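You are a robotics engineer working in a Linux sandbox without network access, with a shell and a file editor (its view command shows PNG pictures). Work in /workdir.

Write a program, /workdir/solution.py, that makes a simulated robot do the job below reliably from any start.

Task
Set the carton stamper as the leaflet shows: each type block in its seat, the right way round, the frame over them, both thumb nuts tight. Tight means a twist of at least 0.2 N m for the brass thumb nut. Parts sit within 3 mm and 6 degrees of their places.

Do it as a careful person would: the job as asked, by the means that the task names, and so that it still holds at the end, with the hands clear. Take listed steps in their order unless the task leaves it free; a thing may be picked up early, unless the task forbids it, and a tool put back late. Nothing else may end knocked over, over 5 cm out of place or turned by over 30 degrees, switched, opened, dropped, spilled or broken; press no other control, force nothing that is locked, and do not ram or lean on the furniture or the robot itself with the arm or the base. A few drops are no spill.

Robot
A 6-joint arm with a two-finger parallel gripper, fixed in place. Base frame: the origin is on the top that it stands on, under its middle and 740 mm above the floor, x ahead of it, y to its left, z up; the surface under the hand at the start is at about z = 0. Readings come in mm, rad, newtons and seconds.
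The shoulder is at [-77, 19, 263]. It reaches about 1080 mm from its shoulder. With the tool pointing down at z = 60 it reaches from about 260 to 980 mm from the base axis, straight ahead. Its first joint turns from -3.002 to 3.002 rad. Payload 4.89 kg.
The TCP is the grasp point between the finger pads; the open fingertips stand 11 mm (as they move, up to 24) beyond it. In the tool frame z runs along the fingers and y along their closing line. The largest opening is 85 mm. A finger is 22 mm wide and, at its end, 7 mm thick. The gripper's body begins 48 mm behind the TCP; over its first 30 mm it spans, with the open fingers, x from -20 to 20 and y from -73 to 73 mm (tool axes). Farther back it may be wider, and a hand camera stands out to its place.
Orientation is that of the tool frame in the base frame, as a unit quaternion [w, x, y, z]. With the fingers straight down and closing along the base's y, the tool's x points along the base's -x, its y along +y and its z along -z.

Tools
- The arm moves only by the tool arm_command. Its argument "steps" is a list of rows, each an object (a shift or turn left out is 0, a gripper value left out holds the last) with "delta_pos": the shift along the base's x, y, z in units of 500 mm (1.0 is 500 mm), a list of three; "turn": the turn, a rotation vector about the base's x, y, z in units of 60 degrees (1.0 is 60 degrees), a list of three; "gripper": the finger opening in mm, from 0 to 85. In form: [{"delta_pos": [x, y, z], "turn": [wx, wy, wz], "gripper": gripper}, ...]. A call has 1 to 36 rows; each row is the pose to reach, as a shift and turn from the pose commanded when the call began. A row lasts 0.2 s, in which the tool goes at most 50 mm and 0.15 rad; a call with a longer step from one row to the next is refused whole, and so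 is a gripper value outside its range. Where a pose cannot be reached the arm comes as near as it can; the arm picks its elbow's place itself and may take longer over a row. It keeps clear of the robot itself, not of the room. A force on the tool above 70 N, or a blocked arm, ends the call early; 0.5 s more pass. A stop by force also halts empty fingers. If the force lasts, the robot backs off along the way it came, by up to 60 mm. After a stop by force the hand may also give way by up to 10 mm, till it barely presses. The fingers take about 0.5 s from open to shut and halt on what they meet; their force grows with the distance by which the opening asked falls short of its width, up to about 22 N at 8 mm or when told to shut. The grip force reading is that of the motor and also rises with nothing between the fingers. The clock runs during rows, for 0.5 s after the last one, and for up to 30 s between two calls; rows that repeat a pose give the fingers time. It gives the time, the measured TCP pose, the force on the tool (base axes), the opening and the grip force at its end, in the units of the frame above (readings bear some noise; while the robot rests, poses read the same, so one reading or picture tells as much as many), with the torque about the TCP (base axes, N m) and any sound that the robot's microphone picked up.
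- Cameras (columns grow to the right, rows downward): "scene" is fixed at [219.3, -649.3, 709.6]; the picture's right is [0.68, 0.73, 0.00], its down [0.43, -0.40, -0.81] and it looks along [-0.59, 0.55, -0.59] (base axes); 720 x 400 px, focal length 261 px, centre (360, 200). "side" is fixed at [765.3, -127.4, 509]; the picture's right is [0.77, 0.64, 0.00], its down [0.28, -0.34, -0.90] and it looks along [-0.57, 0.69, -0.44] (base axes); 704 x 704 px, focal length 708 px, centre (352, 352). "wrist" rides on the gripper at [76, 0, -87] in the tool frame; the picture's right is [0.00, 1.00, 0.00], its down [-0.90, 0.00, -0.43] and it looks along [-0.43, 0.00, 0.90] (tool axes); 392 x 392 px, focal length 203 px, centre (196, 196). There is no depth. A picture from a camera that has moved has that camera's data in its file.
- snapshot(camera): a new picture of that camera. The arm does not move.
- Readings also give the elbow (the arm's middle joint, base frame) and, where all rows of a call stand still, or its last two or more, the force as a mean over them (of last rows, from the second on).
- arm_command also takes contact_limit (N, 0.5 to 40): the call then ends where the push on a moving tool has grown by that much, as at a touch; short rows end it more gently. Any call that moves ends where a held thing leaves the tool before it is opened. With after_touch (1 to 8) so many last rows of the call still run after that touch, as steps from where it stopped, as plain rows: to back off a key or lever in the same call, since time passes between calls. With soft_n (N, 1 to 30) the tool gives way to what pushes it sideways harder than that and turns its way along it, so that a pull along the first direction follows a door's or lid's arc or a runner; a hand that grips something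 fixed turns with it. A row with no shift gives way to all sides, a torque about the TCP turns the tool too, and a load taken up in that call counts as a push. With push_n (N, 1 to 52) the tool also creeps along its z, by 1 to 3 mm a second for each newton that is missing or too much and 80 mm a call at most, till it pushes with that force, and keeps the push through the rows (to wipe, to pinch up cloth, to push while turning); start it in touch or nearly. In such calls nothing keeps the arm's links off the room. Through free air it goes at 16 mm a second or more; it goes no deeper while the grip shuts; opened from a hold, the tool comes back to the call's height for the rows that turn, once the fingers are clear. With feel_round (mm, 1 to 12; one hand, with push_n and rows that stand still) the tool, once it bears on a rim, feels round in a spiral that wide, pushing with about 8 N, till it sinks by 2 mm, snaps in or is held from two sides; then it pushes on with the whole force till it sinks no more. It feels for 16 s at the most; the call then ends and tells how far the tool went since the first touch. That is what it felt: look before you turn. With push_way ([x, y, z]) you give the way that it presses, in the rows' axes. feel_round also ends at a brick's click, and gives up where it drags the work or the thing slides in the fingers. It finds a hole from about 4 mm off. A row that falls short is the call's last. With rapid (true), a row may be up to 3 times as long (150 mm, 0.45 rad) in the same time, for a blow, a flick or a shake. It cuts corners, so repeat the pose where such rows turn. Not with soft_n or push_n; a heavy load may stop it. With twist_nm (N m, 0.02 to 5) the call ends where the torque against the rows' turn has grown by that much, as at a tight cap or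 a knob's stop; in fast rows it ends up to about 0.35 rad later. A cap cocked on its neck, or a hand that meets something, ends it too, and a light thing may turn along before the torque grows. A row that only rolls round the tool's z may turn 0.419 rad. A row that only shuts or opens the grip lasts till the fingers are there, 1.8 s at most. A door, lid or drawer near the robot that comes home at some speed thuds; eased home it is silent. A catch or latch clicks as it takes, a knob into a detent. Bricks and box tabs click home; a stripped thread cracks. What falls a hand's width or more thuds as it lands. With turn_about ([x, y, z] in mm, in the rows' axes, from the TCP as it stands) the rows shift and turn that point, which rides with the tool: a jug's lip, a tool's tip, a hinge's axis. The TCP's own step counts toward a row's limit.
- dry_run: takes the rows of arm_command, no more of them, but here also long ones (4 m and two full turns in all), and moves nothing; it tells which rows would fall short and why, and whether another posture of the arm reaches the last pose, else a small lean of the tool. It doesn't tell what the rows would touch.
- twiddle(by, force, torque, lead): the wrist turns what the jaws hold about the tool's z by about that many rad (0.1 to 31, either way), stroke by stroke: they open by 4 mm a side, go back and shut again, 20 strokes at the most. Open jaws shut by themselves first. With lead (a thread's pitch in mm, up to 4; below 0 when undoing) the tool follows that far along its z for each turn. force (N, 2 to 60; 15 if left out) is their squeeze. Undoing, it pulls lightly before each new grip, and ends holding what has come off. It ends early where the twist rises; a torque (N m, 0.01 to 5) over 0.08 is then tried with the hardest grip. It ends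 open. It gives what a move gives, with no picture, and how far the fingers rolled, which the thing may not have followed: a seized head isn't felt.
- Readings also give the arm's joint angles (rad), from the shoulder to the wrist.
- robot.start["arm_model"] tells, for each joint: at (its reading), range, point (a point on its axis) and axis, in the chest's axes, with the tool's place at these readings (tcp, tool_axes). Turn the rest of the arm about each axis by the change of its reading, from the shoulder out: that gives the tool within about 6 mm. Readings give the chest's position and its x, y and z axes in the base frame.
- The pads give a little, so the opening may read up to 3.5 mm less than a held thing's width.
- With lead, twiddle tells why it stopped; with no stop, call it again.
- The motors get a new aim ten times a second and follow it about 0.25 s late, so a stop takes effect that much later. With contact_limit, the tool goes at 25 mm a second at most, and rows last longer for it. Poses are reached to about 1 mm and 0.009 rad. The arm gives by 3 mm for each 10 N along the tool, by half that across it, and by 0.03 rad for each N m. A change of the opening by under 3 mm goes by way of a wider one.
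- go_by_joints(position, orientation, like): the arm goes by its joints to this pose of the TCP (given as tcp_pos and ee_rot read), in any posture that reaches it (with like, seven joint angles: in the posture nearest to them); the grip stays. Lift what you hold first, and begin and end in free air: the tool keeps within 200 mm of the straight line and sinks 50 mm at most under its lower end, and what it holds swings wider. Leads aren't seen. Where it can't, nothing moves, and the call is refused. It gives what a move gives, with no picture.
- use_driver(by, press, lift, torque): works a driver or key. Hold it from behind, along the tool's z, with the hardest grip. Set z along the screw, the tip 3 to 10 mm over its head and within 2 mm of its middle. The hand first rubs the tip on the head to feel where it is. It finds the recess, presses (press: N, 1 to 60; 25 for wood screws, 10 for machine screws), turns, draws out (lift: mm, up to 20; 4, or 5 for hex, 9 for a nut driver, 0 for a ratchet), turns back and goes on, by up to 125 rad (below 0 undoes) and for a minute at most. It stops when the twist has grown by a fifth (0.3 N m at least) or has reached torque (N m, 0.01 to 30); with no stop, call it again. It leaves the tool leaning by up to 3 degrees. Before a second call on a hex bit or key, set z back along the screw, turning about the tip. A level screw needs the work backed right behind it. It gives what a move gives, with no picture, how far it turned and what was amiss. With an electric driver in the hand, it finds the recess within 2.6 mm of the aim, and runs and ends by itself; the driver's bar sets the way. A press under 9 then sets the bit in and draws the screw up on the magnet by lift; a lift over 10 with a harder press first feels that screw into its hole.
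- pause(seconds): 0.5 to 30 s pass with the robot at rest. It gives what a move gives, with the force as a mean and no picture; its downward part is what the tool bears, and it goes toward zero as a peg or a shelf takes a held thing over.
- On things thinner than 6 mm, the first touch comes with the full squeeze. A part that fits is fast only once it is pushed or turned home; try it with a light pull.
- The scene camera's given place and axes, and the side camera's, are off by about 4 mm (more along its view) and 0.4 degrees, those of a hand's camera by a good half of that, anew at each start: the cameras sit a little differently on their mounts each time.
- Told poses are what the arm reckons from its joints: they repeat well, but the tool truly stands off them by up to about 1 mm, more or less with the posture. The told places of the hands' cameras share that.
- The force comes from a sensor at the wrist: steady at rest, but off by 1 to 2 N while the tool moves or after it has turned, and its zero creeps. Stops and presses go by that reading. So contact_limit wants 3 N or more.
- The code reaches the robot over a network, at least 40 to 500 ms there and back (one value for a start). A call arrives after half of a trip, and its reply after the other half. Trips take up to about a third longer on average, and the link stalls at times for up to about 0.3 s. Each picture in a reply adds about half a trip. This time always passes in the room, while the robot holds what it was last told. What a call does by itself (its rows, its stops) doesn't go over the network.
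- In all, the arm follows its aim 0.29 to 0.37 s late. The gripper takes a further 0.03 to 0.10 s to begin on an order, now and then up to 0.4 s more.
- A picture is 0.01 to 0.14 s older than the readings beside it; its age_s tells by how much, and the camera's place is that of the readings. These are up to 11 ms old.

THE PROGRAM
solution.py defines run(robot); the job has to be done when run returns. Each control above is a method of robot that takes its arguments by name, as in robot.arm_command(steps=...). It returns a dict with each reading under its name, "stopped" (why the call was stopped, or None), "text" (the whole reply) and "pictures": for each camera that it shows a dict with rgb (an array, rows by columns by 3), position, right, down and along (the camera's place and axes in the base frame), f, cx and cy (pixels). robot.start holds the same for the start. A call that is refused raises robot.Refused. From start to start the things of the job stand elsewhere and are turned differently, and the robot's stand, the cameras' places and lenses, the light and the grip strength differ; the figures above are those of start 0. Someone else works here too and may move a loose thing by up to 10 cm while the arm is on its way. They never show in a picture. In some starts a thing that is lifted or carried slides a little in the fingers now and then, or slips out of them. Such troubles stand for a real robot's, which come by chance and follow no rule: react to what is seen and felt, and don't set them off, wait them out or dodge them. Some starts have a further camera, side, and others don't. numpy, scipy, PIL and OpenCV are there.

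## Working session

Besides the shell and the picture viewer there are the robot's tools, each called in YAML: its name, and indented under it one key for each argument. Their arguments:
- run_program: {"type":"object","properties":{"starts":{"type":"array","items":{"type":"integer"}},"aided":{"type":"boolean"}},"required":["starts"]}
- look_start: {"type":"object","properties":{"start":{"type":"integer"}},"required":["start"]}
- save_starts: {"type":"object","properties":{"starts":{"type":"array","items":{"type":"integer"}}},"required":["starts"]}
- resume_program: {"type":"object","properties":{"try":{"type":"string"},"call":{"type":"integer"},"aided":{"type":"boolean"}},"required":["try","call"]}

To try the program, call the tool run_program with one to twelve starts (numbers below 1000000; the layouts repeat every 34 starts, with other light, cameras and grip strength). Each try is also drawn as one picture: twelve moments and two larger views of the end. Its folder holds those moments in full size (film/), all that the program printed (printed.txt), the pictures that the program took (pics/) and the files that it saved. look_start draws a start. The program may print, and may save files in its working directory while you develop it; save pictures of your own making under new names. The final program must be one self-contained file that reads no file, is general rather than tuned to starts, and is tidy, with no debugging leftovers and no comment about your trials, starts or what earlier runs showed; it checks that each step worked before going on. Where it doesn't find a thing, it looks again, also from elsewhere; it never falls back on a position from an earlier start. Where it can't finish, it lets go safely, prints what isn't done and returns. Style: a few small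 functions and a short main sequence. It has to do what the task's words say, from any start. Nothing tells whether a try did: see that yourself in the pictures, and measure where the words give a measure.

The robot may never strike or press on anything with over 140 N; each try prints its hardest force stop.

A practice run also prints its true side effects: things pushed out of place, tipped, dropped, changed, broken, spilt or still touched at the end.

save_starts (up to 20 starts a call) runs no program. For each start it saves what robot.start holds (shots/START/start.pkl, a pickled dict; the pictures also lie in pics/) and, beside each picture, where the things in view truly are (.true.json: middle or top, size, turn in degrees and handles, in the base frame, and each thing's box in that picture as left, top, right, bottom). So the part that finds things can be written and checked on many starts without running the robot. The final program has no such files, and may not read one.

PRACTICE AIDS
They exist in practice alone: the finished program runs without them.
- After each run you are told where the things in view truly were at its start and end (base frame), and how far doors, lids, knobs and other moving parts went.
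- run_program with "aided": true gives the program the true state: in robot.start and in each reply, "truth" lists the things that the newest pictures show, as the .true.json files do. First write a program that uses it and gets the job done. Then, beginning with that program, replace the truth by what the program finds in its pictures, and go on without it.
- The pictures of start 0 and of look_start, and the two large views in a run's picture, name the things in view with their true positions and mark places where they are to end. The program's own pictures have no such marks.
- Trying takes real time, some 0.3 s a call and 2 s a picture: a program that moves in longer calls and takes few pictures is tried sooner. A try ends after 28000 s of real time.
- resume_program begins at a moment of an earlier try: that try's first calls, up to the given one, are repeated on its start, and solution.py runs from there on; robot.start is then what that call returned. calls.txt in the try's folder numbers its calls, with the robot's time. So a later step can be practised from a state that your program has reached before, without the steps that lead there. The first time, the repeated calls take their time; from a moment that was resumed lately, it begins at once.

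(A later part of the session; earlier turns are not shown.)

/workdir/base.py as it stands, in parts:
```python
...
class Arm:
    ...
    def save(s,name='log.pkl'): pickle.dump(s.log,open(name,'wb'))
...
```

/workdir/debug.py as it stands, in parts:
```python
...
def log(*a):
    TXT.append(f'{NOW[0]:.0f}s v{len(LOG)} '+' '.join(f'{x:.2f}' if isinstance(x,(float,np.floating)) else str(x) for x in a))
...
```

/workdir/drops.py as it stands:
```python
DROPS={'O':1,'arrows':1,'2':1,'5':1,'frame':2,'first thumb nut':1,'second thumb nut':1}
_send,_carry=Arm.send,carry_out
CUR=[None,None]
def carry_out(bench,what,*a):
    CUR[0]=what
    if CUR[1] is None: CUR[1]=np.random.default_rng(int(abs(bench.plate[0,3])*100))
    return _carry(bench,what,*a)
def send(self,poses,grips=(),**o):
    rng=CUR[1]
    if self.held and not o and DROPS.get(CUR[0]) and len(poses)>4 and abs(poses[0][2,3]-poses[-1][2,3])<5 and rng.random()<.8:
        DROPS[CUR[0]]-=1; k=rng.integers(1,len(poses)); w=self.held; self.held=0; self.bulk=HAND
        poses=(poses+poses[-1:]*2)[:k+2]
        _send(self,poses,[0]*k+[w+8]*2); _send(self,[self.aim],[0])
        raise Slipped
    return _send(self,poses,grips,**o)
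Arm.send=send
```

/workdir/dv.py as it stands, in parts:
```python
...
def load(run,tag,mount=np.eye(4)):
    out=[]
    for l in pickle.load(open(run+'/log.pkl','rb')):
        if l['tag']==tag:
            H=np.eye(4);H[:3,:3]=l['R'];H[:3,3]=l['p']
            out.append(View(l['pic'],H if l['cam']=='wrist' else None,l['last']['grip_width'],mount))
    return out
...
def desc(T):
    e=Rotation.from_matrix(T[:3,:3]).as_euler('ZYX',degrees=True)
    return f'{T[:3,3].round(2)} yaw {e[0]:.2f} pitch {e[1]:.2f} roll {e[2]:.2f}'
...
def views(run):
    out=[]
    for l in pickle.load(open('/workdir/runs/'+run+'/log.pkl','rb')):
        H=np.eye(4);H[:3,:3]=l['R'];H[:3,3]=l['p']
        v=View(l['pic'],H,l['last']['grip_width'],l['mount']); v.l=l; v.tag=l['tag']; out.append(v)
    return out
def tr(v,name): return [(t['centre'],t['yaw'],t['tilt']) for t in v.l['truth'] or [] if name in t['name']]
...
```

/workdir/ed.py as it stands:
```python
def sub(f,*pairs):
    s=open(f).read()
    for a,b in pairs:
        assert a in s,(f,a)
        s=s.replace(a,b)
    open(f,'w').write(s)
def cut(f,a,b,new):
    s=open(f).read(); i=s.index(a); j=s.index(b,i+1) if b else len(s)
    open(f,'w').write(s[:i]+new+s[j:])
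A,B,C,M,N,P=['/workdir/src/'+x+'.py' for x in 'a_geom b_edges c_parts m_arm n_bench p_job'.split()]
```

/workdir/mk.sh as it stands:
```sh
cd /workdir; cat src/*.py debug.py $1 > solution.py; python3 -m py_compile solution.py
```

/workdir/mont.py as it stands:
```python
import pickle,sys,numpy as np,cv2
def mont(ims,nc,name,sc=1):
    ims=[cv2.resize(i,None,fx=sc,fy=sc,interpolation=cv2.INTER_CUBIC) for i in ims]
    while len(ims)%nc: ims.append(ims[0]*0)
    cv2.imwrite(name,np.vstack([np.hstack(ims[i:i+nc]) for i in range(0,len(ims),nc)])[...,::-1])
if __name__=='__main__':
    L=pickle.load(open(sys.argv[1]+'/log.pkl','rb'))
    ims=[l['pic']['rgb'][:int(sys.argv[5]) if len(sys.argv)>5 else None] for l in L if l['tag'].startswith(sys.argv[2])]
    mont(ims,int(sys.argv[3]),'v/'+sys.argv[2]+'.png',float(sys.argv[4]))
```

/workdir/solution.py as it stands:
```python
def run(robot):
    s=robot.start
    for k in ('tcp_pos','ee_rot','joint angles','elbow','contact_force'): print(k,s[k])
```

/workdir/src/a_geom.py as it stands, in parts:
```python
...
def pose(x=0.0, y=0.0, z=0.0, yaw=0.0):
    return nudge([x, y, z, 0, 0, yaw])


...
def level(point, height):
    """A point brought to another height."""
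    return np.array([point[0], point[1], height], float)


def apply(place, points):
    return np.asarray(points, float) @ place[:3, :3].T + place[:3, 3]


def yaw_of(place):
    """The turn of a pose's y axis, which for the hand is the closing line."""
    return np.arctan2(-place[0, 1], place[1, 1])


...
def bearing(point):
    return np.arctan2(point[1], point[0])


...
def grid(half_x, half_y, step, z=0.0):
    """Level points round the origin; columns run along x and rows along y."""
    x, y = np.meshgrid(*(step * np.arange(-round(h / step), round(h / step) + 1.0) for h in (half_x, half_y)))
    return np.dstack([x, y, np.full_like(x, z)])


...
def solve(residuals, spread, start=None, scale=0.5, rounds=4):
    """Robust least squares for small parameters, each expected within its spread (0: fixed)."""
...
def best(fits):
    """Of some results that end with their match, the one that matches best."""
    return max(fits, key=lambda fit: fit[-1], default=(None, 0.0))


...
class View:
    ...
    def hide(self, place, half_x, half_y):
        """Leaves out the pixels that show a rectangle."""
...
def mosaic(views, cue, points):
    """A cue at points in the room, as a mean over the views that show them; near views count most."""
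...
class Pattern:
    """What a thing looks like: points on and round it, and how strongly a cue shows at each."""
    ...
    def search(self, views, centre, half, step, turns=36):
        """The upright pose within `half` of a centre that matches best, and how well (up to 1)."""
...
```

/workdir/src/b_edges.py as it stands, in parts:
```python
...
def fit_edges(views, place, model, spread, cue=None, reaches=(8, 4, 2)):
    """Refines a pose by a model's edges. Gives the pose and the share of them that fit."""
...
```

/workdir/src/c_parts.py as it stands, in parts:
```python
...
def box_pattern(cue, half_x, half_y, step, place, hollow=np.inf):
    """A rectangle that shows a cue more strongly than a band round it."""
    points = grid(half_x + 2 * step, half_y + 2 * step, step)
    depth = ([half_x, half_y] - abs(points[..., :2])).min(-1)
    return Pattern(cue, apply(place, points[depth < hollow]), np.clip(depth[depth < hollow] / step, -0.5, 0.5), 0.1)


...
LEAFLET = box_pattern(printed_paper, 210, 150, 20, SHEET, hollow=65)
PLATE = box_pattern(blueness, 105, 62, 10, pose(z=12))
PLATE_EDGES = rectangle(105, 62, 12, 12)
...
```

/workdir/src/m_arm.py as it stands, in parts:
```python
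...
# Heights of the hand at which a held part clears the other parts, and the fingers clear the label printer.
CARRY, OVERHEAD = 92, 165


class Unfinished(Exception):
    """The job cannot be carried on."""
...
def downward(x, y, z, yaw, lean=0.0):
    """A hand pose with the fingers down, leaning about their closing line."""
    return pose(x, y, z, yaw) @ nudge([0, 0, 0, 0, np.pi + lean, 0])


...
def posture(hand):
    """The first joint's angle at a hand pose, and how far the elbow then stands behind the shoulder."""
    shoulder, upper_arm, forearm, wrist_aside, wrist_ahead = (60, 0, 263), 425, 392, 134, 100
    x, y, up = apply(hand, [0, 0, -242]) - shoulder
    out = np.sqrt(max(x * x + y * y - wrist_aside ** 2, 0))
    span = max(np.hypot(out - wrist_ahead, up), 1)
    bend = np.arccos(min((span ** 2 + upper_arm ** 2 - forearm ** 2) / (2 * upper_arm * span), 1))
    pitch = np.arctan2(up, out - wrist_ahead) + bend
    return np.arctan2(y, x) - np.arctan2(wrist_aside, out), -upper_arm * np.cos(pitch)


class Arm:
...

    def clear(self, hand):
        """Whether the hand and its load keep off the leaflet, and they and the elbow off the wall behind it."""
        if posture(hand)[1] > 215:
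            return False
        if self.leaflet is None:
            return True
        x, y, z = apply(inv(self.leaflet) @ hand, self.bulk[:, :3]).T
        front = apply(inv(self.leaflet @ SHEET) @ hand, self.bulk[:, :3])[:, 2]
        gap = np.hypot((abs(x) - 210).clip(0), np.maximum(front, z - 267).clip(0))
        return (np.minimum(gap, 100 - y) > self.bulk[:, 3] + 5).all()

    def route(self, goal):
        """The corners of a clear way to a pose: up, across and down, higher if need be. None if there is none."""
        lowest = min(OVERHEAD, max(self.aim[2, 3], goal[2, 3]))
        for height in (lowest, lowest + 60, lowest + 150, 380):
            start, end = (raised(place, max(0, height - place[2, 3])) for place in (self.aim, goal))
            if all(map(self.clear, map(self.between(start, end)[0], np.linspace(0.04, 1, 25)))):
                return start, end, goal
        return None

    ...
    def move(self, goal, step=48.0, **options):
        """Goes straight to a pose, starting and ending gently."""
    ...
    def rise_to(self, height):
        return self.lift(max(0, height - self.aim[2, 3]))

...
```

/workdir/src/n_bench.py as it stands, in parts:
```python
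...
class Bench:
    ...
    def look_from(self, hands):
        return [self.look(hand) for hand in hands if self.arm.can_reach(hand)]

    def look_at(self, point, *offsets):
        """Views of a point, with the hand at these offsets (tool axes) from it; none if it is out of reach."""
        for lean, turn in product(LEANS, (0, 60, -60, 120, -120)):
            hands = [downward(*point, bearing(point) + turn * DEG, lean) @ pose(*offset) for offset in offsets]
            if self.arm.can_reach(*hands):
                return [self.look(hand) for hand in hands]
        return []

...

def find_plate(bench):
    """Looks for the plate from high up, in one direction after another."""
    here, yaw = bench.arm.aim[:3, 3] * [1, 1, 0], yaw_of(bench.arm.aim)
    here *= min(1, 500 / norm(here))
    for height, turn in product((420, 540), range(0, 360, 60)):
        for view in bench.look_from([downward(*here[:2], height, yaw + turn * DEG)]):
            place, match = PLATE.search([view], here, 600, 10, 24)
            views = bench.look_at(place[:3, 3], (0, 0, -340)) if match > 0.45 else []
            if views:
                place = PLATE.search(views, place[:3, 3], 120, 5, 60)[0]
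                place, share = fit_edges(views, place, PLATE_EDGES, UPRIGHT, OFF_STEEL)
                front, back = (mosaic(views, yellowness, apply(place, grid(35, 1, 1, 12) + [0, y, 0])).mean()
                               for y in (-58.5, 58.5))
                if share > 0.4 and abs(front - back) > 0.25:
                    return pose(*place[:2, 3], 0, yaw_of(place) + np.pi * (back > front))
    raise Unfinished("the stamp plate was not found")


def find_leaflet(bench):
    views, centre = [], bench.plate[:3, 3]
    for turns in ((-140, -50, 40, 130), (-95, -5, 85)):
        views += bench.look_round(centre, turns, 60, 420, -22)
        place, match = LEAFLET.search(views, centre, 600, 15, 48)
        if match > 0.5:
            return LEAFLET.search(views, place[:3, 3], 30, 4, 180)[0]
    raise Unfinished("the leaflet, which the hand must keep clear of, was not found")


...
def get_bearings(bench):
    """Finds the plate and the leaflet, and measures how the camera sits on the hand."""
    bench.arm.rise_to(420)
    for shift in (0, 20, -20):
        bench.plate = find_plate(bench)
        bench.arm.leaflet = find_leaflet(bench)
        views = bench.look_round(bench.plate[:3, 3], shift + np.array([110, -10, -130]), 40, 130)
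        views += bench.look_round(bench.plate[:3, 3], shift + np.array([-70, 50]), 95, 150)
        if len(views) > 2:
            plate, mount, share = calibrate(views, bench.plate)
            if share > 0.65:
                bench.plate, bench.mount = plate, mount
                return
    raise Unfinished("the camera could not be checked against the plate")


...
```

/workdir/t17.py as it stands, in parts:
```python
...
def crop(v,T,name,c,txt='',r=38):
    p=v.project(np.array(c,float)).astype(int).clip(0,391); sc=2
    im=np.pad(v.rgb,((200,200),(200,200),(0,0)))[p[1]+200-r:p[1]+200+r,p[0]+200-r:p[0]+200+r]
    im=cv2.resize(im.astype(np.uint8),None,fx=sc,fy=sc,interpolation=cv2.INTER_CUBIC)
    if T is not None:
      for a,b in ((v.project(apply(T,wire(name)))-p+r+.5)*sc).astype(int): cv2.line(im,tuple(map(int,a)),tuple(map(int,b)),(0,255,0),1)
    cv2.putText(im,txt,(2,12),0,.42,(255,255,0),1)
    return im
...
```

View /workdir/v/a.png

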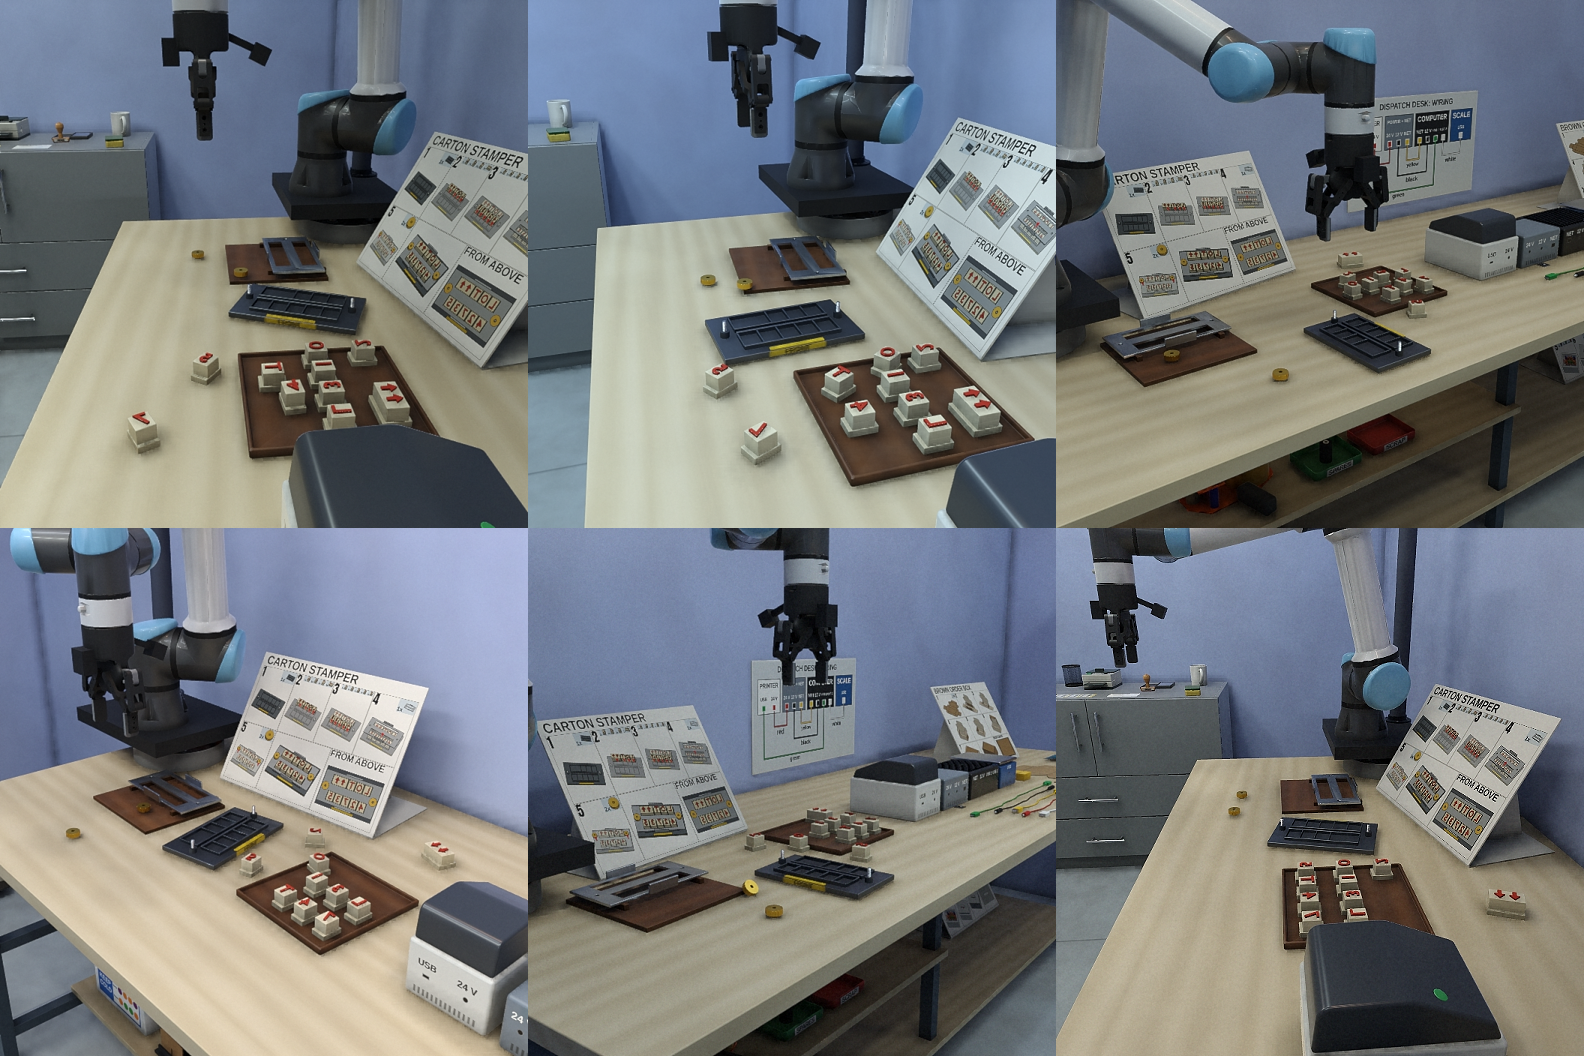

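```bash
cd /workdir && python3 - <<'E'
from dv import *
import os
def ray(s,u,v):
    c=pickle.load(open(f'shots/{s}/start.pkl','rb'))['pictures']['side']
    d=np.array(c['right'])*(u-c['cx'])/c['f']+np.array(c['down'])*(v-c['cy'])/c['f']+c['along']
    return np.array(c['position']),d/norm(d)
for a,b in (((21,560,121),(11,439,172)),((21,555,253),(11,435,304))):
    R=[ray(*a),ray(*b)]
    A=sum(np.eye(3)-np.outer(d,d) for p,d in R); B=sum((np.eye(3)-np.outer(d,d))@p for p,d in R)
    print(np.linalg.solve(A,B))
def rear(h):
    q,b=posture(h); return 60-b*np.cos(q)-138*np.sin(q)
h=pose(251.9,242.4,468.8);h[:3,:3]=Rotation.from_quat(np.roll([-0.051,-0.445,0.894,-0.025],-1)).as_matrix()
print('contact',posture(h),rear(h))
res={}
for r in sorted(os.listdir('runs')):
    if r[:3]>='014' and os.path.exists(f'runs/{r}/log.pkl'):
        for l in pickle.load(open(f'runs/{r}/log.pkl','rb')):
            H=np.eye(4);H[:3,:3]=l['R'];H[:3,3]=l['p']
            res.setdefault(l['tag'],[]).append((round(rear(H)),*np.round(posture(H),2),r))
for k,v in res.items(): print(k,[tuple(float(x) if not isinstance(x,str) else x for x in t) for t in sorted(v)[:2]], max(x[2] for x in v))
E
```

```text
[-158.79027051 1365.02120985  361.50662185]
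[-213.62915988 1442.13192812   46.43823326]
contact (np.float64(0.49305862972768444), np.float64(178.51650696487852)) -162.571767176503
find_plate [(-84.0, 1.41, 50.69, '015_start33'), (-81.0, 0.99, 46.69, '024_start3')] 68.52
find_leaflet [(-102.0, 1.0, 84.06, '022_start8'), (-102.0, 1.0, 84.07, '018_start8')] 84.58
get_bearings [(-31.0, 1.14, -82.53, '019_start8'), (-30.0, 1.14, -83.14, '018_start8')] -63.96
surveys [(-116.0, 0.74, 111.83, '022_start26'), (-116.0, 0.74, 112.07, '022_start26')] 125.9
find_block [(-72.0, 1.55, -314.11, '014_start1'), (-65.0, 1.53, -306.78, '014_start1')] -105.68
measure_block [(-95.0, 1.63, -321.82, '014_start1'), (-67.0, 1.54, -307.67, '014_start1')] -55.72
set_block [(-67.0, 1.54, -325.94, '014_start1'), (-37.0, 1.34, -164.28, '015_start33')] -75.94
measure_frame [(-77.0, 0.76, 58.63, '024_start4'), (-76.0, 1.65, 21.71, '015_start33')] 74.42
set_frame [(-27.0, 1.24, -135.97, '015_start22'), (-25.0, 1.22, -131.43, '015_start33')] -91.36
measure_nut [(-65.0, 1.47, -129.97, '015_start33'), (-65.0, 1.48, -128.13, '015_start33')] 37.89
start_nut [(-29.0, 1.33, -186.12, '015_start33'), (-24.0, 1.12, -93.99, '015_start22')] -93.99
read_from_above [(-75.0, 0.96, 37.62, '017_start24'), (-54.0, 1.08, -15.64, '019_start7')] 37.62
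track_plate [(-10.0, 1.13, -128.66, '024_start3'), (-10.0, 1.13, -128.4, '024_start3')] -110.69
seat_block [(-13.0, 1.13, -121.0, '023_start3'), (-13.0, 1.13, -120.28, '024_start3')] -108.58
read_from_sides [(-14.0, 1.01, -81.02, '017_start11'), (-14.0, 1.01, -81.02, '017_start11')] -51.04
lower_frame [(43.0, 1.08, -222.37, '017_start24'), (44.0, 1.0, -186.31, '017_start24')] -185.75
nut_grasps [(21.0, 0.5, -30.99, '017_start24'), (47.0, 0.56, -70.94, '017_start6')] 1.46
above [(-81.0, 1.06, 42.63, '022_start8'), (-66.0, 0.93, 25.61, '022_start8')] 42.63
ring_far [(-83.0, 1.19, 41.18, '019_start8'), (-77.0, 1.06, 34.62, '018_start2')] 41.18
ring_near [(-152.0, 0.87, 164.74, '022_start8'), (-145.0, 0.31, 171.42, '022_start8')] 171.42
survey [(-151.0, 0.57, 161.65, '023_start4'), (-151.0, 0.57, 161.82, '024_start4')] 161.84
read_tumbled [(-81.0, 0.91, 52.13, '023_start3'), (-80.0, 0.92, 49.46, '024_start3')] 52.13
```

```bash
cd /workdir && python3 - <<'E'
from dv import *
def rear(h):
    q,b=posture(h); return round(60-b*np.cos(q)-138*np.sin(q))
o=[]
for s in range(38):
    p=pickle.load(open(f'shots/{s}/start.pkl','rb'))['tcp_pos']
    h=np.array(p[:2])*500/norm(p[:2])
    o.append((rear(downward(*p[:2],420,0)),rear(downward(*p[:2],330,0)),rear(downward(*p,0)),rear(downward(*h,420,0)),rear(downward(*h,540,0)),s))
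print(sorted(o)[:6])
for z in (30,92,165,250):
  print(z)
  for y in (100,150,200,250,300): print(y,[rear(downward(x,y,z,0)) for x in range(50,450,50)], [rear(downward(x,y,z,bearing([x,y]),22*DEG)) for x in range(50,450,50)])
E
```

```text
[(-101, -88, -66, -40, -29, 20), (-96, -83, -86, -53, -43, 29), (-90, -88, -84, -78, -77, 32), (-85, -79, -81, -76, -72, 23), (-85, -78, -78, -75, -71, 30), (-84, -82, -78, -77, -76, 33)]
30
100 [-171, -91, -44, 367, 265, 221, 220, 231] [319, 404, 294, 252, 244, 249, 261, 277]
150 [-368, -355, 378, 256, 197, 192, 201, 217] [93, 157, 183, 197, 210, 226, 244, 263]
200 [102, 148, 148, 146, 153, 167, 184, 204] [34, 86, 126, 156, 181, 204, 227, 249]
250 [13, 50, 80, 104, 126, 148, 170, 193] [12, 55, 94, 128, 158, 185, 211, 236]
300 [-6, 25, 55, 83, 109, 134, 158, 183] [1, 39, 76, 110, 141, 170, 198, 224]
92
100 [-317, -227, -161, -224, -59, 29, 84, 127] [-178, -109, -9, 56, 103, 141, 175, 206]
150 [-374, -374, -276, -132, -34, 31, 80, 121] [-68, -38, 7, 52, 94, 131, 165, 197]
200 [-171, -169, -124, -65, -9, 39, 81, 119] [-45, -19, 15, 52, 89, 124, 157, 189]
250 [-94, -86, -62, -28, 10, 47, 84, 119] [-36, -10, 20, 53, 86, 120, 152, 184]
300 [-65, -53, -33, -7, 23, 56, 88, 120] [-31, -5, 23, 54, 85, 117, 148, 179]
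165
100 [-367, -275, -193, -270, -194, -108, -35, 26] [-307, -284, -197, -107, -31, 31, 83, 129]
150 [-370, -374, -333, -260, -176, -98, -31, 26] [-182, -184, -141, -82, -23, 31, 80, 124]
200 [-248, -269, -247, -196, -135, -75, -19, 32] [-118, -116, -91, -52, -7, 39, 82, 123]
250 [-164, -177, -166, -135, -94, -48, -2, 43] [-84, -76, -56, -26, 10, 48, 87, 126]
300 [-116, -120, -111, -89, -58, -22, 16, 55] [-65, -52, -33, -6, 25, 58, 94, 129]
250
100 [-377, -283, -196, -271, -229, -170, -107, -46] [-322, -313, -255, -186, -117, -52, 6, 60]
150 [-361, -365, -335, -288, -230, -167, -105, -46] [-225, -242, -214, -163, -105, -48, 7, 58]
200 [-263, -291, -282, -248, -200, -146, -90, -36] [-160, -174, -160, -126, -81, -33, 15, 63]
250 [-193, -217, -216, -194, -159, -115, -68, -21] [-119, -125, -114, -89, -54, -14, 28, 71]
300 [-146, -161, -160, -145, -118, -83, -44, -2] [-93, -91, -80, -58, -29, 5, 42, 81]
```

```bash
cd /workdir && python3 - <<'E'
from ed import *
sub(M,('''and how far the elbow then stands behind the shoulder."""
    shoulder, upper_arm, forearm, wrist_aside, wrist_ahead = (60, 0, 263), 425, 392, 134, 100''',
'''and the x at which the elbow then stands."""
    shoulder, upper_arm, forearm, elbow_aside, wrist_aside, wrist_ahead = (60, 0, 263), 425, 392, 138, 134, 100'''),
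('''    return np.arctan2(y, x) - np.arctan2(wrist_aside, out), -upper_arm * np.cos(pitch)
''','''    swing = np.arctan2(y, x) - np.arctan2(wrist_aside, out)
    return swing, apply(pose(*shoulder, swing), [upper_arm * np.cos(pitch), elbow_aside, 0])[0]
'''),
('posture(hand)[1] > 215','posture(hand)[1] < -130'))
E
sh mk.sh drops.py; grep snapshot runs/024_start3/calls.txt | tail -4;  grep snapshot runs/024_start4/calls.txt | tail -4
```

```text
582 922.8 s snapshot
585 926.5 s snapshot
590 937.3 s snapshot
592 939.2 s snapshot
948 1556.3 s snapshot
950 1558.3 s snapshot
954 1566.3 s snapshot
956 1568.1 s snapshot
```

resume_program:
  try: "024_start3"
  call: 585
  aided: true

```text
start 3: the program ran to its end; ended at 934 s after 6 calls; force stops 1, the hardest at 70 N; side effects: none; picture: runs/027_start3/film.png
truly, at the start (base frame, mm): steel stamp plate middle [183.0, 438.0, 19.0], turned 156.0 degrees; arrows block middle [124.0, 736.0, 21.0], turned 90.0 degrees; letter t block middle [256.0, 664.0, 21.0], turned 90.0 degrees; letter o block middle [190.0, 616.0, 21.0], turned 90.0 degrees; letter l block middle [190.0, 760.0, 21.0], turned 90.0 degrees; figure five block middle [342.0, 625.0, 16.0], turned 145.0 degrees; figure three block middle [190.0, 712.0, 21.0], turned 90.0 degrees; figure seven block middle [413.0, 749.0, 16.0], turned -154.0 degrees; figure two block middle [124.0, 616.0, 21.0], turned 90.0 degrees; figure four block middle [237.0, 708.0, 21.0], turned 5.0 degrees; silver clamping frame middle [162.0, 210.0, 27.0], turned 90.0 degrees; brass thumb nut middle [355.0, 162.0, 7.0], turned 65.0 degrees; brass thumb nut middle [272.0, 293.0, 15.0], turned -163.0 degrees; figure one block middle [190.0, 664.0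, 21.0], turned 90.0 degrees; wooden type tray middle [190.0, 688.0, 6.0], turned 90.0 degrees; wooden parts board middle [200.0, 210.0, 9.0], turned 90.0 degrees
truly, at the end (base frame, mm): steel stamp plate middle [183.0, 438.0, 19.0], turned 156.0 degrees; arrows block middle [212.0, 397.0, 28.0], turned 156.0 degrees; letter t block middle [172.0, 414.0, 28.0], turned 156.0 degrees; letter o block middle [147.0, 426.0, 28.0], turned 156.0 degrees; letter l block middle [120.0, 437.0, 28.0], turned 157.0 degrees; figure five block middle [247.0, 438.0, 28.0], turned 157.0 degrees; figure three block middle [221.0, 450.0, 28.0], turned 156.0 degrees; figure seven block middle [194.0, 462.0, 28.0], turned 156.0 degrees; figure two block middle [167.0, 473.0, 28.0], turned 156.0 degrees; figure four block middle [140.0, 486.0, 28.0], turned 156.0 degrees; silver clamping frame middle [162.0, 210.0, 27.0], turned 90.0 degrees; brass thumb nut middle [355.0, 162.0, 7.0], turned 65.0 degrees; brass thumb nut middle [272.0, 293.0, 15.0], turned -163.0 degrees; carton stamper leaflet middle [-98.0, 426.0, 133.0], turned 99.0 degrees
Stopped: the arm's way is blocked.
Not done: L, O, T, arrows, 4, 2, 7, 3, 5, frame, first thumb nut, second thumb nut.
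```

resume_program:
  try: "024_start4"
  call: 950
  aided: true

```text
start 4: the program ran to its end; ended at 1655 s after 61 calls; force stops 0; side effects: none; picture: runs/028_start4/film.png
truly, at the start (base frame, mm): steel stamp plate middle [217.0, 452.0, 19.0], turned 94.0 degrees; arrows block middle [75.0, 805.0, 16.0], turned -137.0 degrees; letter t block middle [263.0, 670.0, 21.0], turned 82.0 degrees; letter o block middle [191.0, 632.0, 21.0], turned 82.0 degrees; letter l block middle [203.0, 780.0, 21.0], turned -174.0 degrees; figure five block middle [256.0, 622.0, 21.0], turned 82.0 degrees; figure three block middle [144.0, 749.0, 21.0], turned 8.0 degrees; figure seven block middle [276.0, 765.0, 21.0], turned 82.0 degrees; figure two block middle [67.0, 529.0, 16.0], turned 94.0 degrees; figure four block middle [270.0, 717.0, 21.0], turned 82.0 degrees; silver clamping frame middle [158.0, 195.0, 27.0], turned 88.0 degrees; brass thumb nut middle [400.0, 308.0, 7.0], turned 44.0 degrees; brass thumb nut middle [344.0, 262.0, 7.0], turned 176.0 degrees; wooden parts board middle [196.0, 194.0, 9.0], turned 88.0 degrees; figure one block middle [198.0, 679.0, 21.0], turned 82.0 degrees; carton stamper leaflet middle [-92.0, 402.0, 133.0], turned 92.0 degrees
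truly, at the end (base frame, mm): steel stamp plate middle [218.0, 452.0, 19.0], turned 94.0 degrees; arrows block middle [195.0, 406.0, 28.0], turned 94.0 degrees; letter t block middle [191.0, 450.0, 28.0], turned 94.0 degrees; letter o block middle [189.0, 479.0, 28.0], turned -86.0 degrees; letter l block middle [187.0, 508.0, 28.0], turned 94.0 degrees; figure five block middle [248.0, 396.0, 28.0], turned 94.0 degrees; figure three block middle [246.0, 426.0, 28.0], turned 94.0 degrees; figure seven block middle [244.0, 454.0, 28.0], turned 94.0 degrees; figure two block middle [242.0, 484.0, 28.0], turned 94.0 degrees; figure four block middle [239.0, 512.0, 28.0], turned 95.0 degrees; silver clamping frame middle [158.0, 195.0, 27.0], turned 88.0 degrees; brass thumb nut middle [400.0, 308.0, 7.0], turned 44.0 degrees; brass thumb nut middle [344.0, 262.0, 7.0], turned 176.0 degrees
Stopped: the stamp plate was not found.
Not done: L, O, T, arrows, 4, 2, 7, 3, 5, frame, first thumb nut, second thumb nut.
```

```bash
cd /workdir && cat runs/027_start3/log.txt; tail -7 runs/027_start3/calls.txt; python3 - <<'E'
from dv import *
V=views('027_start3')+views('028_start4')
for v in V: print(v.tag,desc(v.hand))
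mont([v.rgb[:290].astype(np.uint8) for v in V[:8]],4,'/workdir/v/a.png',1)
E
```

```text
934s v1 STOP stopped in row 11: the force on the tool passed its limit at 70 N (the readings are from after the stop); the commanded pose is now the measured one
585 926.5 s snapshot
586 928.4 s arm_command
587 928.6 s dry_run
588 929.7 s arm_command
589 930.0 s snapshot
590 931.1 s dry_run
591 934.0 s arm_command
find_plate [-46.7 449.1 420.1] yaw -2.75 pitch -0.11 roll -179.88
find_plate [260.8 426.4 420.1] yaw -115.58 pitch -0.06 roll -179.90
find_plate [803.7 444.6 334. ] yaw -150.88 pitch 10.79 roll -179.57
find_plate [260.4 426.  420.4] yaw -55.44 pitch -0.04 roll -179.59
find_plate [600.5 646.3 339.9] yaw -132.97 pitch 0.05 roll 179.89
find_plate [261.3 426.5 420. ] yaw 4.82 pitch 0.22 roll -179.76
find_plate [261.3 426.4 420.1] yaw 64.84 pitch 0.01 roll -179.59
find_plate [261.3 426.5 419.8] yaw 124.72 pitch -0.04 roll -179.59
find_plate [261.2 426.4 420.2] yaw -175.64 pitch -0.01 roll -179.66
find_plate [600.9 435.7 340.2] yaw -143.78 pitch 0.14 roll 179.93
find_plate [261.  425.9 540.3] yaw -115.48 pitch 0.07 roll -179.68
find_plate [260.8 426.9 540. ] yaw -55.18 pitch 0.11 roll -179.80
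find_plate [170.9 826.4 340. ] yaw -101.45 pitch -0.15 roll -179.82
find_plate [260.9 426.6 540.1] yaw 4.36 pitch -0.13 roll -179.66
find_plate [261.2 426.4 539.9] yaw 64.52 pitch 0.07 roll -179.68
find_plate [261.1 426.4 540. ] yaw 124.56 pitch 0.21 roll -179.85
find_plate [261.2 426.5 539.9] yaw -175.30 pitch 0.22 roll -179.88
```

View /workdir/v/a.png

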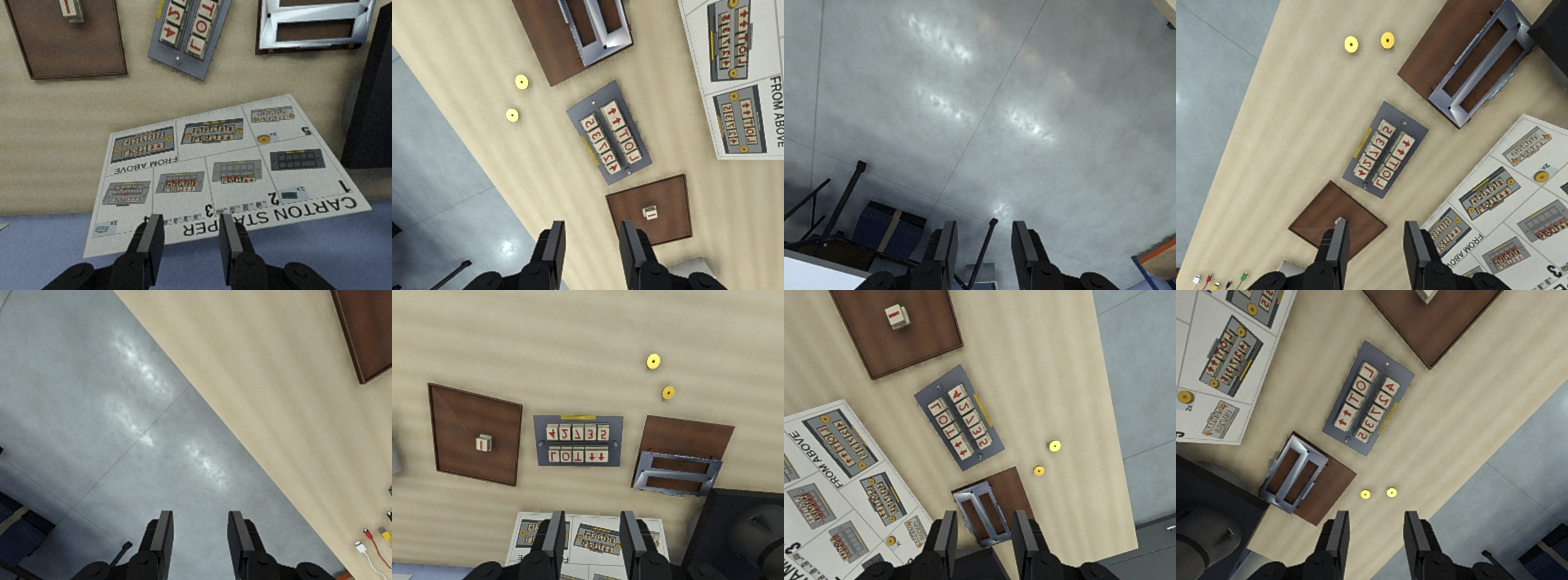

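```bash
cd /workdir && ls runs/027_start3/film | tail -5; python3 -c "
from PIL import Image
im=Image.open('runs/027_start3/film.png'); im.crop((0,600,1280,1000)).save('v/b.png')"
```

```text
07_404s.png
08_503s.png
09_688s.png
10_804s.png
11_934s.png
```

View /workdir/v/b.png

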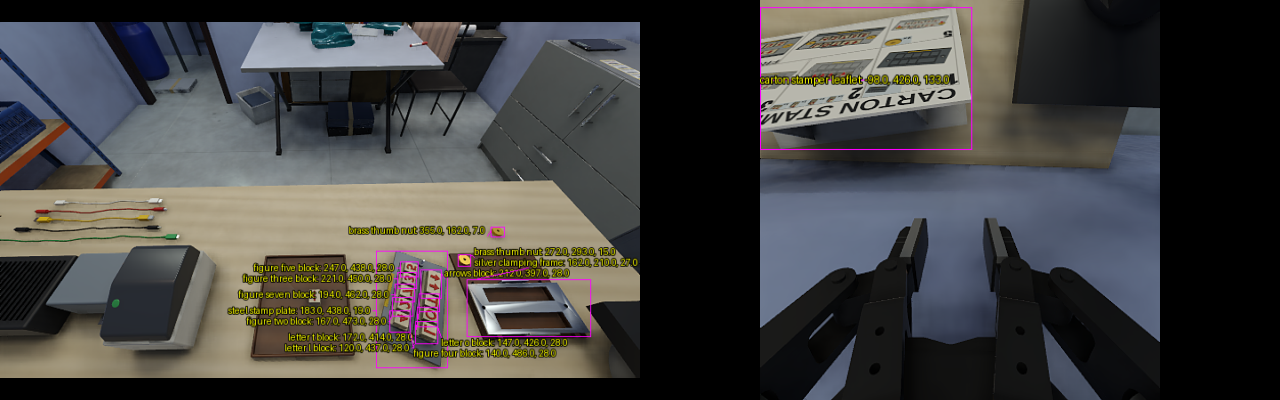

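```bash
cd /workdir && cat > t20.py <<'E'
from dv import *
import os
v=views('027_start3')[0]
def hit(v,u,w,z=0):
    d=v.camera[:3,:3]@np.append((np.array([u,w])-v.centre)/v.focal,1); return v.camera[:3,3]+d*(z-v.camera[2,3])/d[2]
print(hit(v,10,214),hit(v,80,216))
def seatless(step,hx,hy):
    p=box_pattern(blueness,105,62,step,pose(z=12)); k=(abs(p.points[:,0])>hx)|(abs(p.points[:,1])>hy)
    return Pattern(blueness,p.points[k],p.values[k],0.1)
pats={'full':PLATE,'ring':box_pattern(blueness,105,62,10,pose(z=12),16),'seatless':seatless(10,75,45),'s7':seatless(7,75,48)}
seen=set()
for r in sorted(os.listdir('runs'),reverse=True):
    if r[:3]>='014' and os.path.exists(f'runs/{r}/log.pkl') and (r[4:] not in seen):
        if r[:3]<'025': seen.add(r[4:])
        V=views(r)
        t=[tr(v,'stamp plate') for v in V if tr(v,'stamp plate')]
        if not t: continue
        t=np.array(t[0][0][0])
        for v in V:
            if v.tag=='find_plate' and v.hand[2,3]>400:
                o=[]
                for k,p in pats.items():
                    pl,m=p.search([v],level(v.hand[:3,3],0),600,10,24); m2=p.search([v],level(t,0),20,10,24)[1]
                    o.append(f'{k} {norm(pl[:2,3]-t[:2]):4.0f} {m:.2f} {m2:.2f}')
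                print(r,' | '.join(o))
E
python3 t20.py
```

```text
[-245.88682066  996.75294924    0.        ] [-261.89015449  796.10299852    0.        ]
028_start4 full  643 0.48 0.30 | ring    8 0.54 0.50 | seatless    8 0.55 0.53 | s7    8 0.44 0.47
028_start4 full  429 0.46 0.28 | ring  268 0.51 0.52 | seatless  268 0.54 0.54 | s7  268 0.50 0.43
028_start4 full  504 0.46 0.30 | ring  274 0.61 0.51 | seatless  274 0.64 0.54 | s7  274 0.55 0.48
028_start4 full  394 0.44 0.31 | ring    9 0.52 0.50 | seatless    9 0.55 0.53 | s7    9 0.50 0.43
028_start4 full  380 0.39 0.33 | ring  262 0.56 0.55 | seatless  262 0.59 0.58 | s7  262 0.52 0.50
028_start4 full  383 0.52 0.32 | ring  262 0.56 0.50 | seatless  262 0.59 0.53 | s7  264 0.53 0.43
028_start4 full  391 0.41 0.33 | ring    8 0.54 0.51 | seatless    8 0.56 0.54 | s7    8 0.46 0.47
028_start4 full  378 0.47 0.33 | ring  267 0.50 0.52 | seatless  267 0.54 0.54 | s7  267 0.50 0.45
028_start4 full  581 0.52 0.33 | ring  274 0.57 0.51 | seatless  274 0.61 0.54 | s7  274 0.53 0.48
028_start4 full    9 0.35 0.34 | ring    6 0.52 0.52 | seatless    6 0.55 0.54 | s7  274 0.50 0.44
028_start4 full  446 0.42 0.36 | ring  262 0.58 0.55 | seatless  262 0.61 0.58 | s7  262 0.53 0.50
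028_start4 full    8 0.39 0.35 | ring    6 0.53 0.52 | seatless  262 0.56 0.55 | s7  264 0.50 0.45
027_start3 full  743 0.51 0.22 | ring  229 0.45 0.33 | seatless  229 0.46 0.36 | s7  743 0.45 0.37
024_start4 full   11 0.67 0.64 | ring   11 0.57 0.53 | seatless   11 0.60 0.56 | s7   11 0.53 0.50
024_start3 full    5 0.65 0.64 | ring  236 0.60 0.52 | seatless  236 0.63 0.55 | s7  236 0.56 0.56
022_start8 full    3 0.63 0.62 | ring  240 0.58 0.51 | seatless  240 0.61 0.54 | s7    3 0.58 0.54
022_start26 full    8 0.66 0.67 | ring  273 0.60 0.57 | seatless  273 0.63 0.60 | s7  273 0.55 0.54
019_start7 full   14 0.68 0.69 | ring   14 0.58 0.59 | seatless  289 0.61 0.62 | s7   14 0.54 0.54
018_start22 full    4 0.69 0.70 | ring  237 0.61 0.60 | seatless  237 0.64 0.63 | s7    4 0.58 0.58
018_start2 full   12 0.79 0.77 | ring   12 0.74 0.71 | seatless   12 0.76 0.73 | s7   12 0.67 0.65
017_start6 full   11 0.62 0.63 | ring    6 0.49 0.50 | seatless    6 0.53 0.54 | s7    6 0.53 0.53
017_start24 full    2 0.42 0.40 | ring  273 0.35 0.30 | seatless  273 0.36 0.32 | s7    2 0.37 0.33
017_start24 full    1 0.65 0.65 | ring   10 0.51 0.52 | seatless    1 0.55 0.55 | s7   10 0.55 0.55
017_start14 full    6 0.69 0.71 | ring  250 0.60 0.61 | seatless  250 0.63 0.64 | s7  250 0.54 0.54
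015_start33 full    3 0.71 0.70 | ring    3 0.62 0.61 | seatless    3 0.65 0.64 | s7    3 0.68 0.68
015_start0 full    4 0.71 0.73 | ring    4 0.62 0.64 | seatless    4 0.64 0.67 | s7    6 0.65 0.67
014_start1 full  249 0.39 0.40 | ring  249 0.35 0.36 | seatless  249 0.36 0.37 | s7  239 0.35 0.37
014_start1 full    6 0.63 0.64 | ring  243 0.51 0.49 | seatless  243 0.55 0.53 | s7    6 0.55 0.55
```

```bash
cd /workdir && python3 - <<'E'
from ed import *
cut(N,'def find_plate','def find_leaflet','''def measure_plate(bench, near):
    """The plate's pose if it lies near a point, else None. Its yellow strip tells which way round it is."""
    for view in bench.look_at(near, (0, 0, -340)):
        place, _ = best(pattern.search([view], near, 100, 5, 60) for pattern in PLATES)
        place, share = fit_edges([view], place, PLATE_EDGES, UPRIGHT, OFF_STEEL)
        front, back = (mosaic([view], yellowness, apply(place, grid(35, 1, 1, 12) + [0, y, 0])).mean()
                       for y in (-58.5, 58.5))
        log('plate?', desc(place), share, front - back)
        if share > 0.4 and abs(front - back) > 0.25:
            return pose(*place[:2, 3], 0, yaw_of(place) + np.pi * (back > front))
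    return None


def find_plate(bench):
    """Looks for the plate from high up, in one direction after another."""
    here, yaw, mistaken = level(bench.arm.aim[:, 3], 0), yaw_of(bench.arm.aim), []
    here *= 500 / norm(here)
    for height, turn in product((420, 540), range(0, 360, 60)):
        for view in bench.look_from([downward(*here[:2], height, yaw + turn * DEG)]):
            for place in mistaken:
                view.hide(place, 125, 80)
            place, match = best(pattern.search([view], here, 600, 10, 24) for pattern in PLATES)
            if match > 0.47:
                if (plate := measure_plate(bench, place[:3, 3])) is not None:
                    return plate
                mistaken = mistaken[-2:] + [place]
    raise Unfinished("the stamp plate was not found")


''')
sub(C,('PLATE = box_pattern(blueness, 105, 62, 10, pose(z=12))','PLATES = [box_pattern(blueness, 105, 62, 10, pose(z=12), hollow) for hollow in (np.inf, 16)]  # bare, and filled'))
sub(N,('''    bench.arm.rise_to(420)
''','''    x, _, z = bench.arm.aim[:3, 3]
    bench.arm.move(pose(max(0, -x), 0, max(0, 340 - z)) @ bench.arm.aim)
'''))
cut(M,'    def clear','    def route','''    def clear(self, hand):
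        """Whether the hand and its load keep off the leaflet, and they and the elbow off the wall."""
        balls, radii = apply(hand, self.bulk[:, :3]), self.bulk[:, 3] + 5
        if min(posture(hand)[1] - 100, *(balls[:, 0] - radii)) < WALL:
            return False
        if self.leaflet is None:
            return True
        x, _, z = apply(inv(self.leaflet), balls).T
        front = apply(inv(self.leaflet @ SHEET), balls)[:, 2]
        return (np.hypot((abs(x) - 210).clip(0), np.maximum(front, z - 267).clip(0)) > radii).all()

''')
sub(M,('''CARRY, OVERHEAD = 92, 165
''','''CARRY, OVERHEAD = 92, 165
WALL = -230  # the bench, and the robot's stand with it, has its back to a wall a little beyond this x
'''))
E
sh mk.sh drops.py
```

```text
(no output)
```

resume_program:
  try: "024_start3"
  call: 585
  aided: true

```text
start 3: the program ran to its end; ended at 1272 s after 186 calls; force stops 0; side effects: none; picture: runs/029_start3/film.png
truly, at the start (base frame, mm): steel stamp plate middle [183.0, 438.0, 19.0], turned 156.0 degrees; arrows block middle [124.0, 736.0, 21.0], turned 90.0 degrees; letter t block middle [256.0, 664.0, 21.0], turned 90.0 degrees; letter o block middle [190.0, 616.0, 21.0], turned 90.0 degrees; letter l block middle [190.0, 760.0, 21.0], turned 90.0 degrees; figure five block middle [342.0, 625.0, 16.0], turned 145.0 degrees; figure three block middle [190.0, 712.0, 21.0], turned 90.0 degrees; figure seven block middle [413.0, 749.0, 16.0], turned -154.0 degrees; figure two block middle [124.0, 616.0, 21.0], turned 90.0 degrees; figure four block middle [237.0, 708.0, 21.0], turned 5.0 degrees; silver clamping frame middle [162.0, 210.0, 27.0], turned 90.0 degrees; brass thumb nut middle [355.0, 162.0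, 7.0], turned 65.0 degrees; brass thumb nut middle [272.0, 293.0, 15.0], turned -163.0 degrees; figure one block middle [190.0, 664.0, 21.0], turned 90.0 degrees; wooden type tray middle [190.0, 688.0, 6.0], turned 90.0 degrees; wooden parts board middle [200.0, 210.0, 9.0], turned 90.0 degrees
truly, at the end (base frame, mm): steel stamp plate middle [183.0, 438.0, 19.0], turned 156.0 degrees; arrows block middle [212.0, 397.0, 28.0], turned 156.0 degrees; letter t block middle [172.0, 414.0, 28.0], turned 156.0 degrees; letter o block middle [147.0, 426.0, 28.0], turned 156.0 degrees; letter l block middle [120.0, 437.0, 28.0], turned 157.0 degrees; figure five block middle [247.0, 438.0, 28.0], turned 157.0 degrees; figure three block middle [221.0, 450.0, 28.0], turned 156.0 degrees; figure seven block middle [193.0, 462.0, 28.0], turned 157.0 degrees; figure two block middle [167.0, 473.0, 28.0], turned 156.0 degrees; figure four block middle [140.0, 486.0, 28.0], turned 156.0 degrees; silver clamping frame middle [183.0, 439.0, 30.0], turned 157.0 degrees; brass thumb nut middle [355.0, 162.0, 7.0], turned 65.0 degrees; brass thumb nut middle [272.0, 293.0, 15.0], turned -163.0 degrees
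Stopped: the stamp plate was not found.
Not done: frame, first thumb nut, second thumb nut.
```

resume_program:
  try: "024_start4"
  call: 950
  aided: true

```text
start 4: the program ran to its end; ended at 2083 s after 321 calls; force stops 0; side effects: none; picture: runs/030_start4/film.png
truly, at the start (base frame, mm): steel stamp plate middle [217.0, 452.0, 19.0], turned 94.0 degrees; arrows block middle [75.0, 805.0, 16.0], turned -137.0 degrees; letter t block middle [263.0, 670.0, 21.0], turned 82.0 degrees; letter o block middle [191.0, 632.0, 21.0], turned 82.0 degrees; letter l block middle [203.0, 780.0, 21.0], turned -174.0 degrees; figure five block middle [256.0, 622.0, 21.0], turned 82.0 degrees; figure three block middle [144.0, 749.0, 21.0], turned 8.0 degrees; figure seven block middle [276.0, 765.0, 21.0], turned 82.0 degrees; figure two block middle [67.0, 529.0, 16.0], turned 94.0 degrees; figure four block middle [270.0, 717.0, 21.0], turned 82.0 degrees; silver clamping frame middle [158.0, 195.0, 27.0], turned 88.0 degrees; brass thumb nut middle [400.0, 308.0, 7.0], turned 44.0 degrees; brass thumb nut middle [344.0, 262.0, 7.0], turned 176.0 degrees; wooden parts board middle [196.0, 194.0, 9.0], turned 88.0 degrees; figure one block middle [198.0, 679.0, 21.0], turned 82.0 degrees; carton stamper leaflet middle [-92.0, 402.0, 133.0], turned 92.0 degrees
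truly, at the end (base frame, mm): steel stamp plate middle [218.0, 452.0, 19.0], turned 94.0 degrees; arrows block middle [195.0, 406.0, 28.0], turned 94.0 degrees; letter t block middle [191.0, 450.0, 28.0], turned 94.0 degrees; letter o block middle [189.0, 479.0, 28.0], turned -86.0 degrees; letter l block middle [187.0, 508.0, 28.0], turned 94.0 degrees; figure five block middle [248.0, 397.0, 28.0], turned 94.0 degrees; figure three block middle [246.0, 426.0, 28.0], turned 94.0 degrees; figure seven block middle [244.0, 454.0, 28.0], turned 94.0 degrees; figure two block middle [242.0, 484.0, 28.0], turned 94.0 degrees; figure four block middle [239.0, 512.0, 28.0], turned 95.0 degrees; silver clamping frame middle [218.0, 422.0, 48.0], turned 95.0 degrees; brass thumb nut middle [400.0, 308.0, 7.0], turned 44.0 degrees; brass thumb nut middle [344.0, 262.0, 7.0], turned 176.0 degrees
Stopped: the stamp plate was not found.
Not done: frame, first thumb nut, second thumb nut.
```

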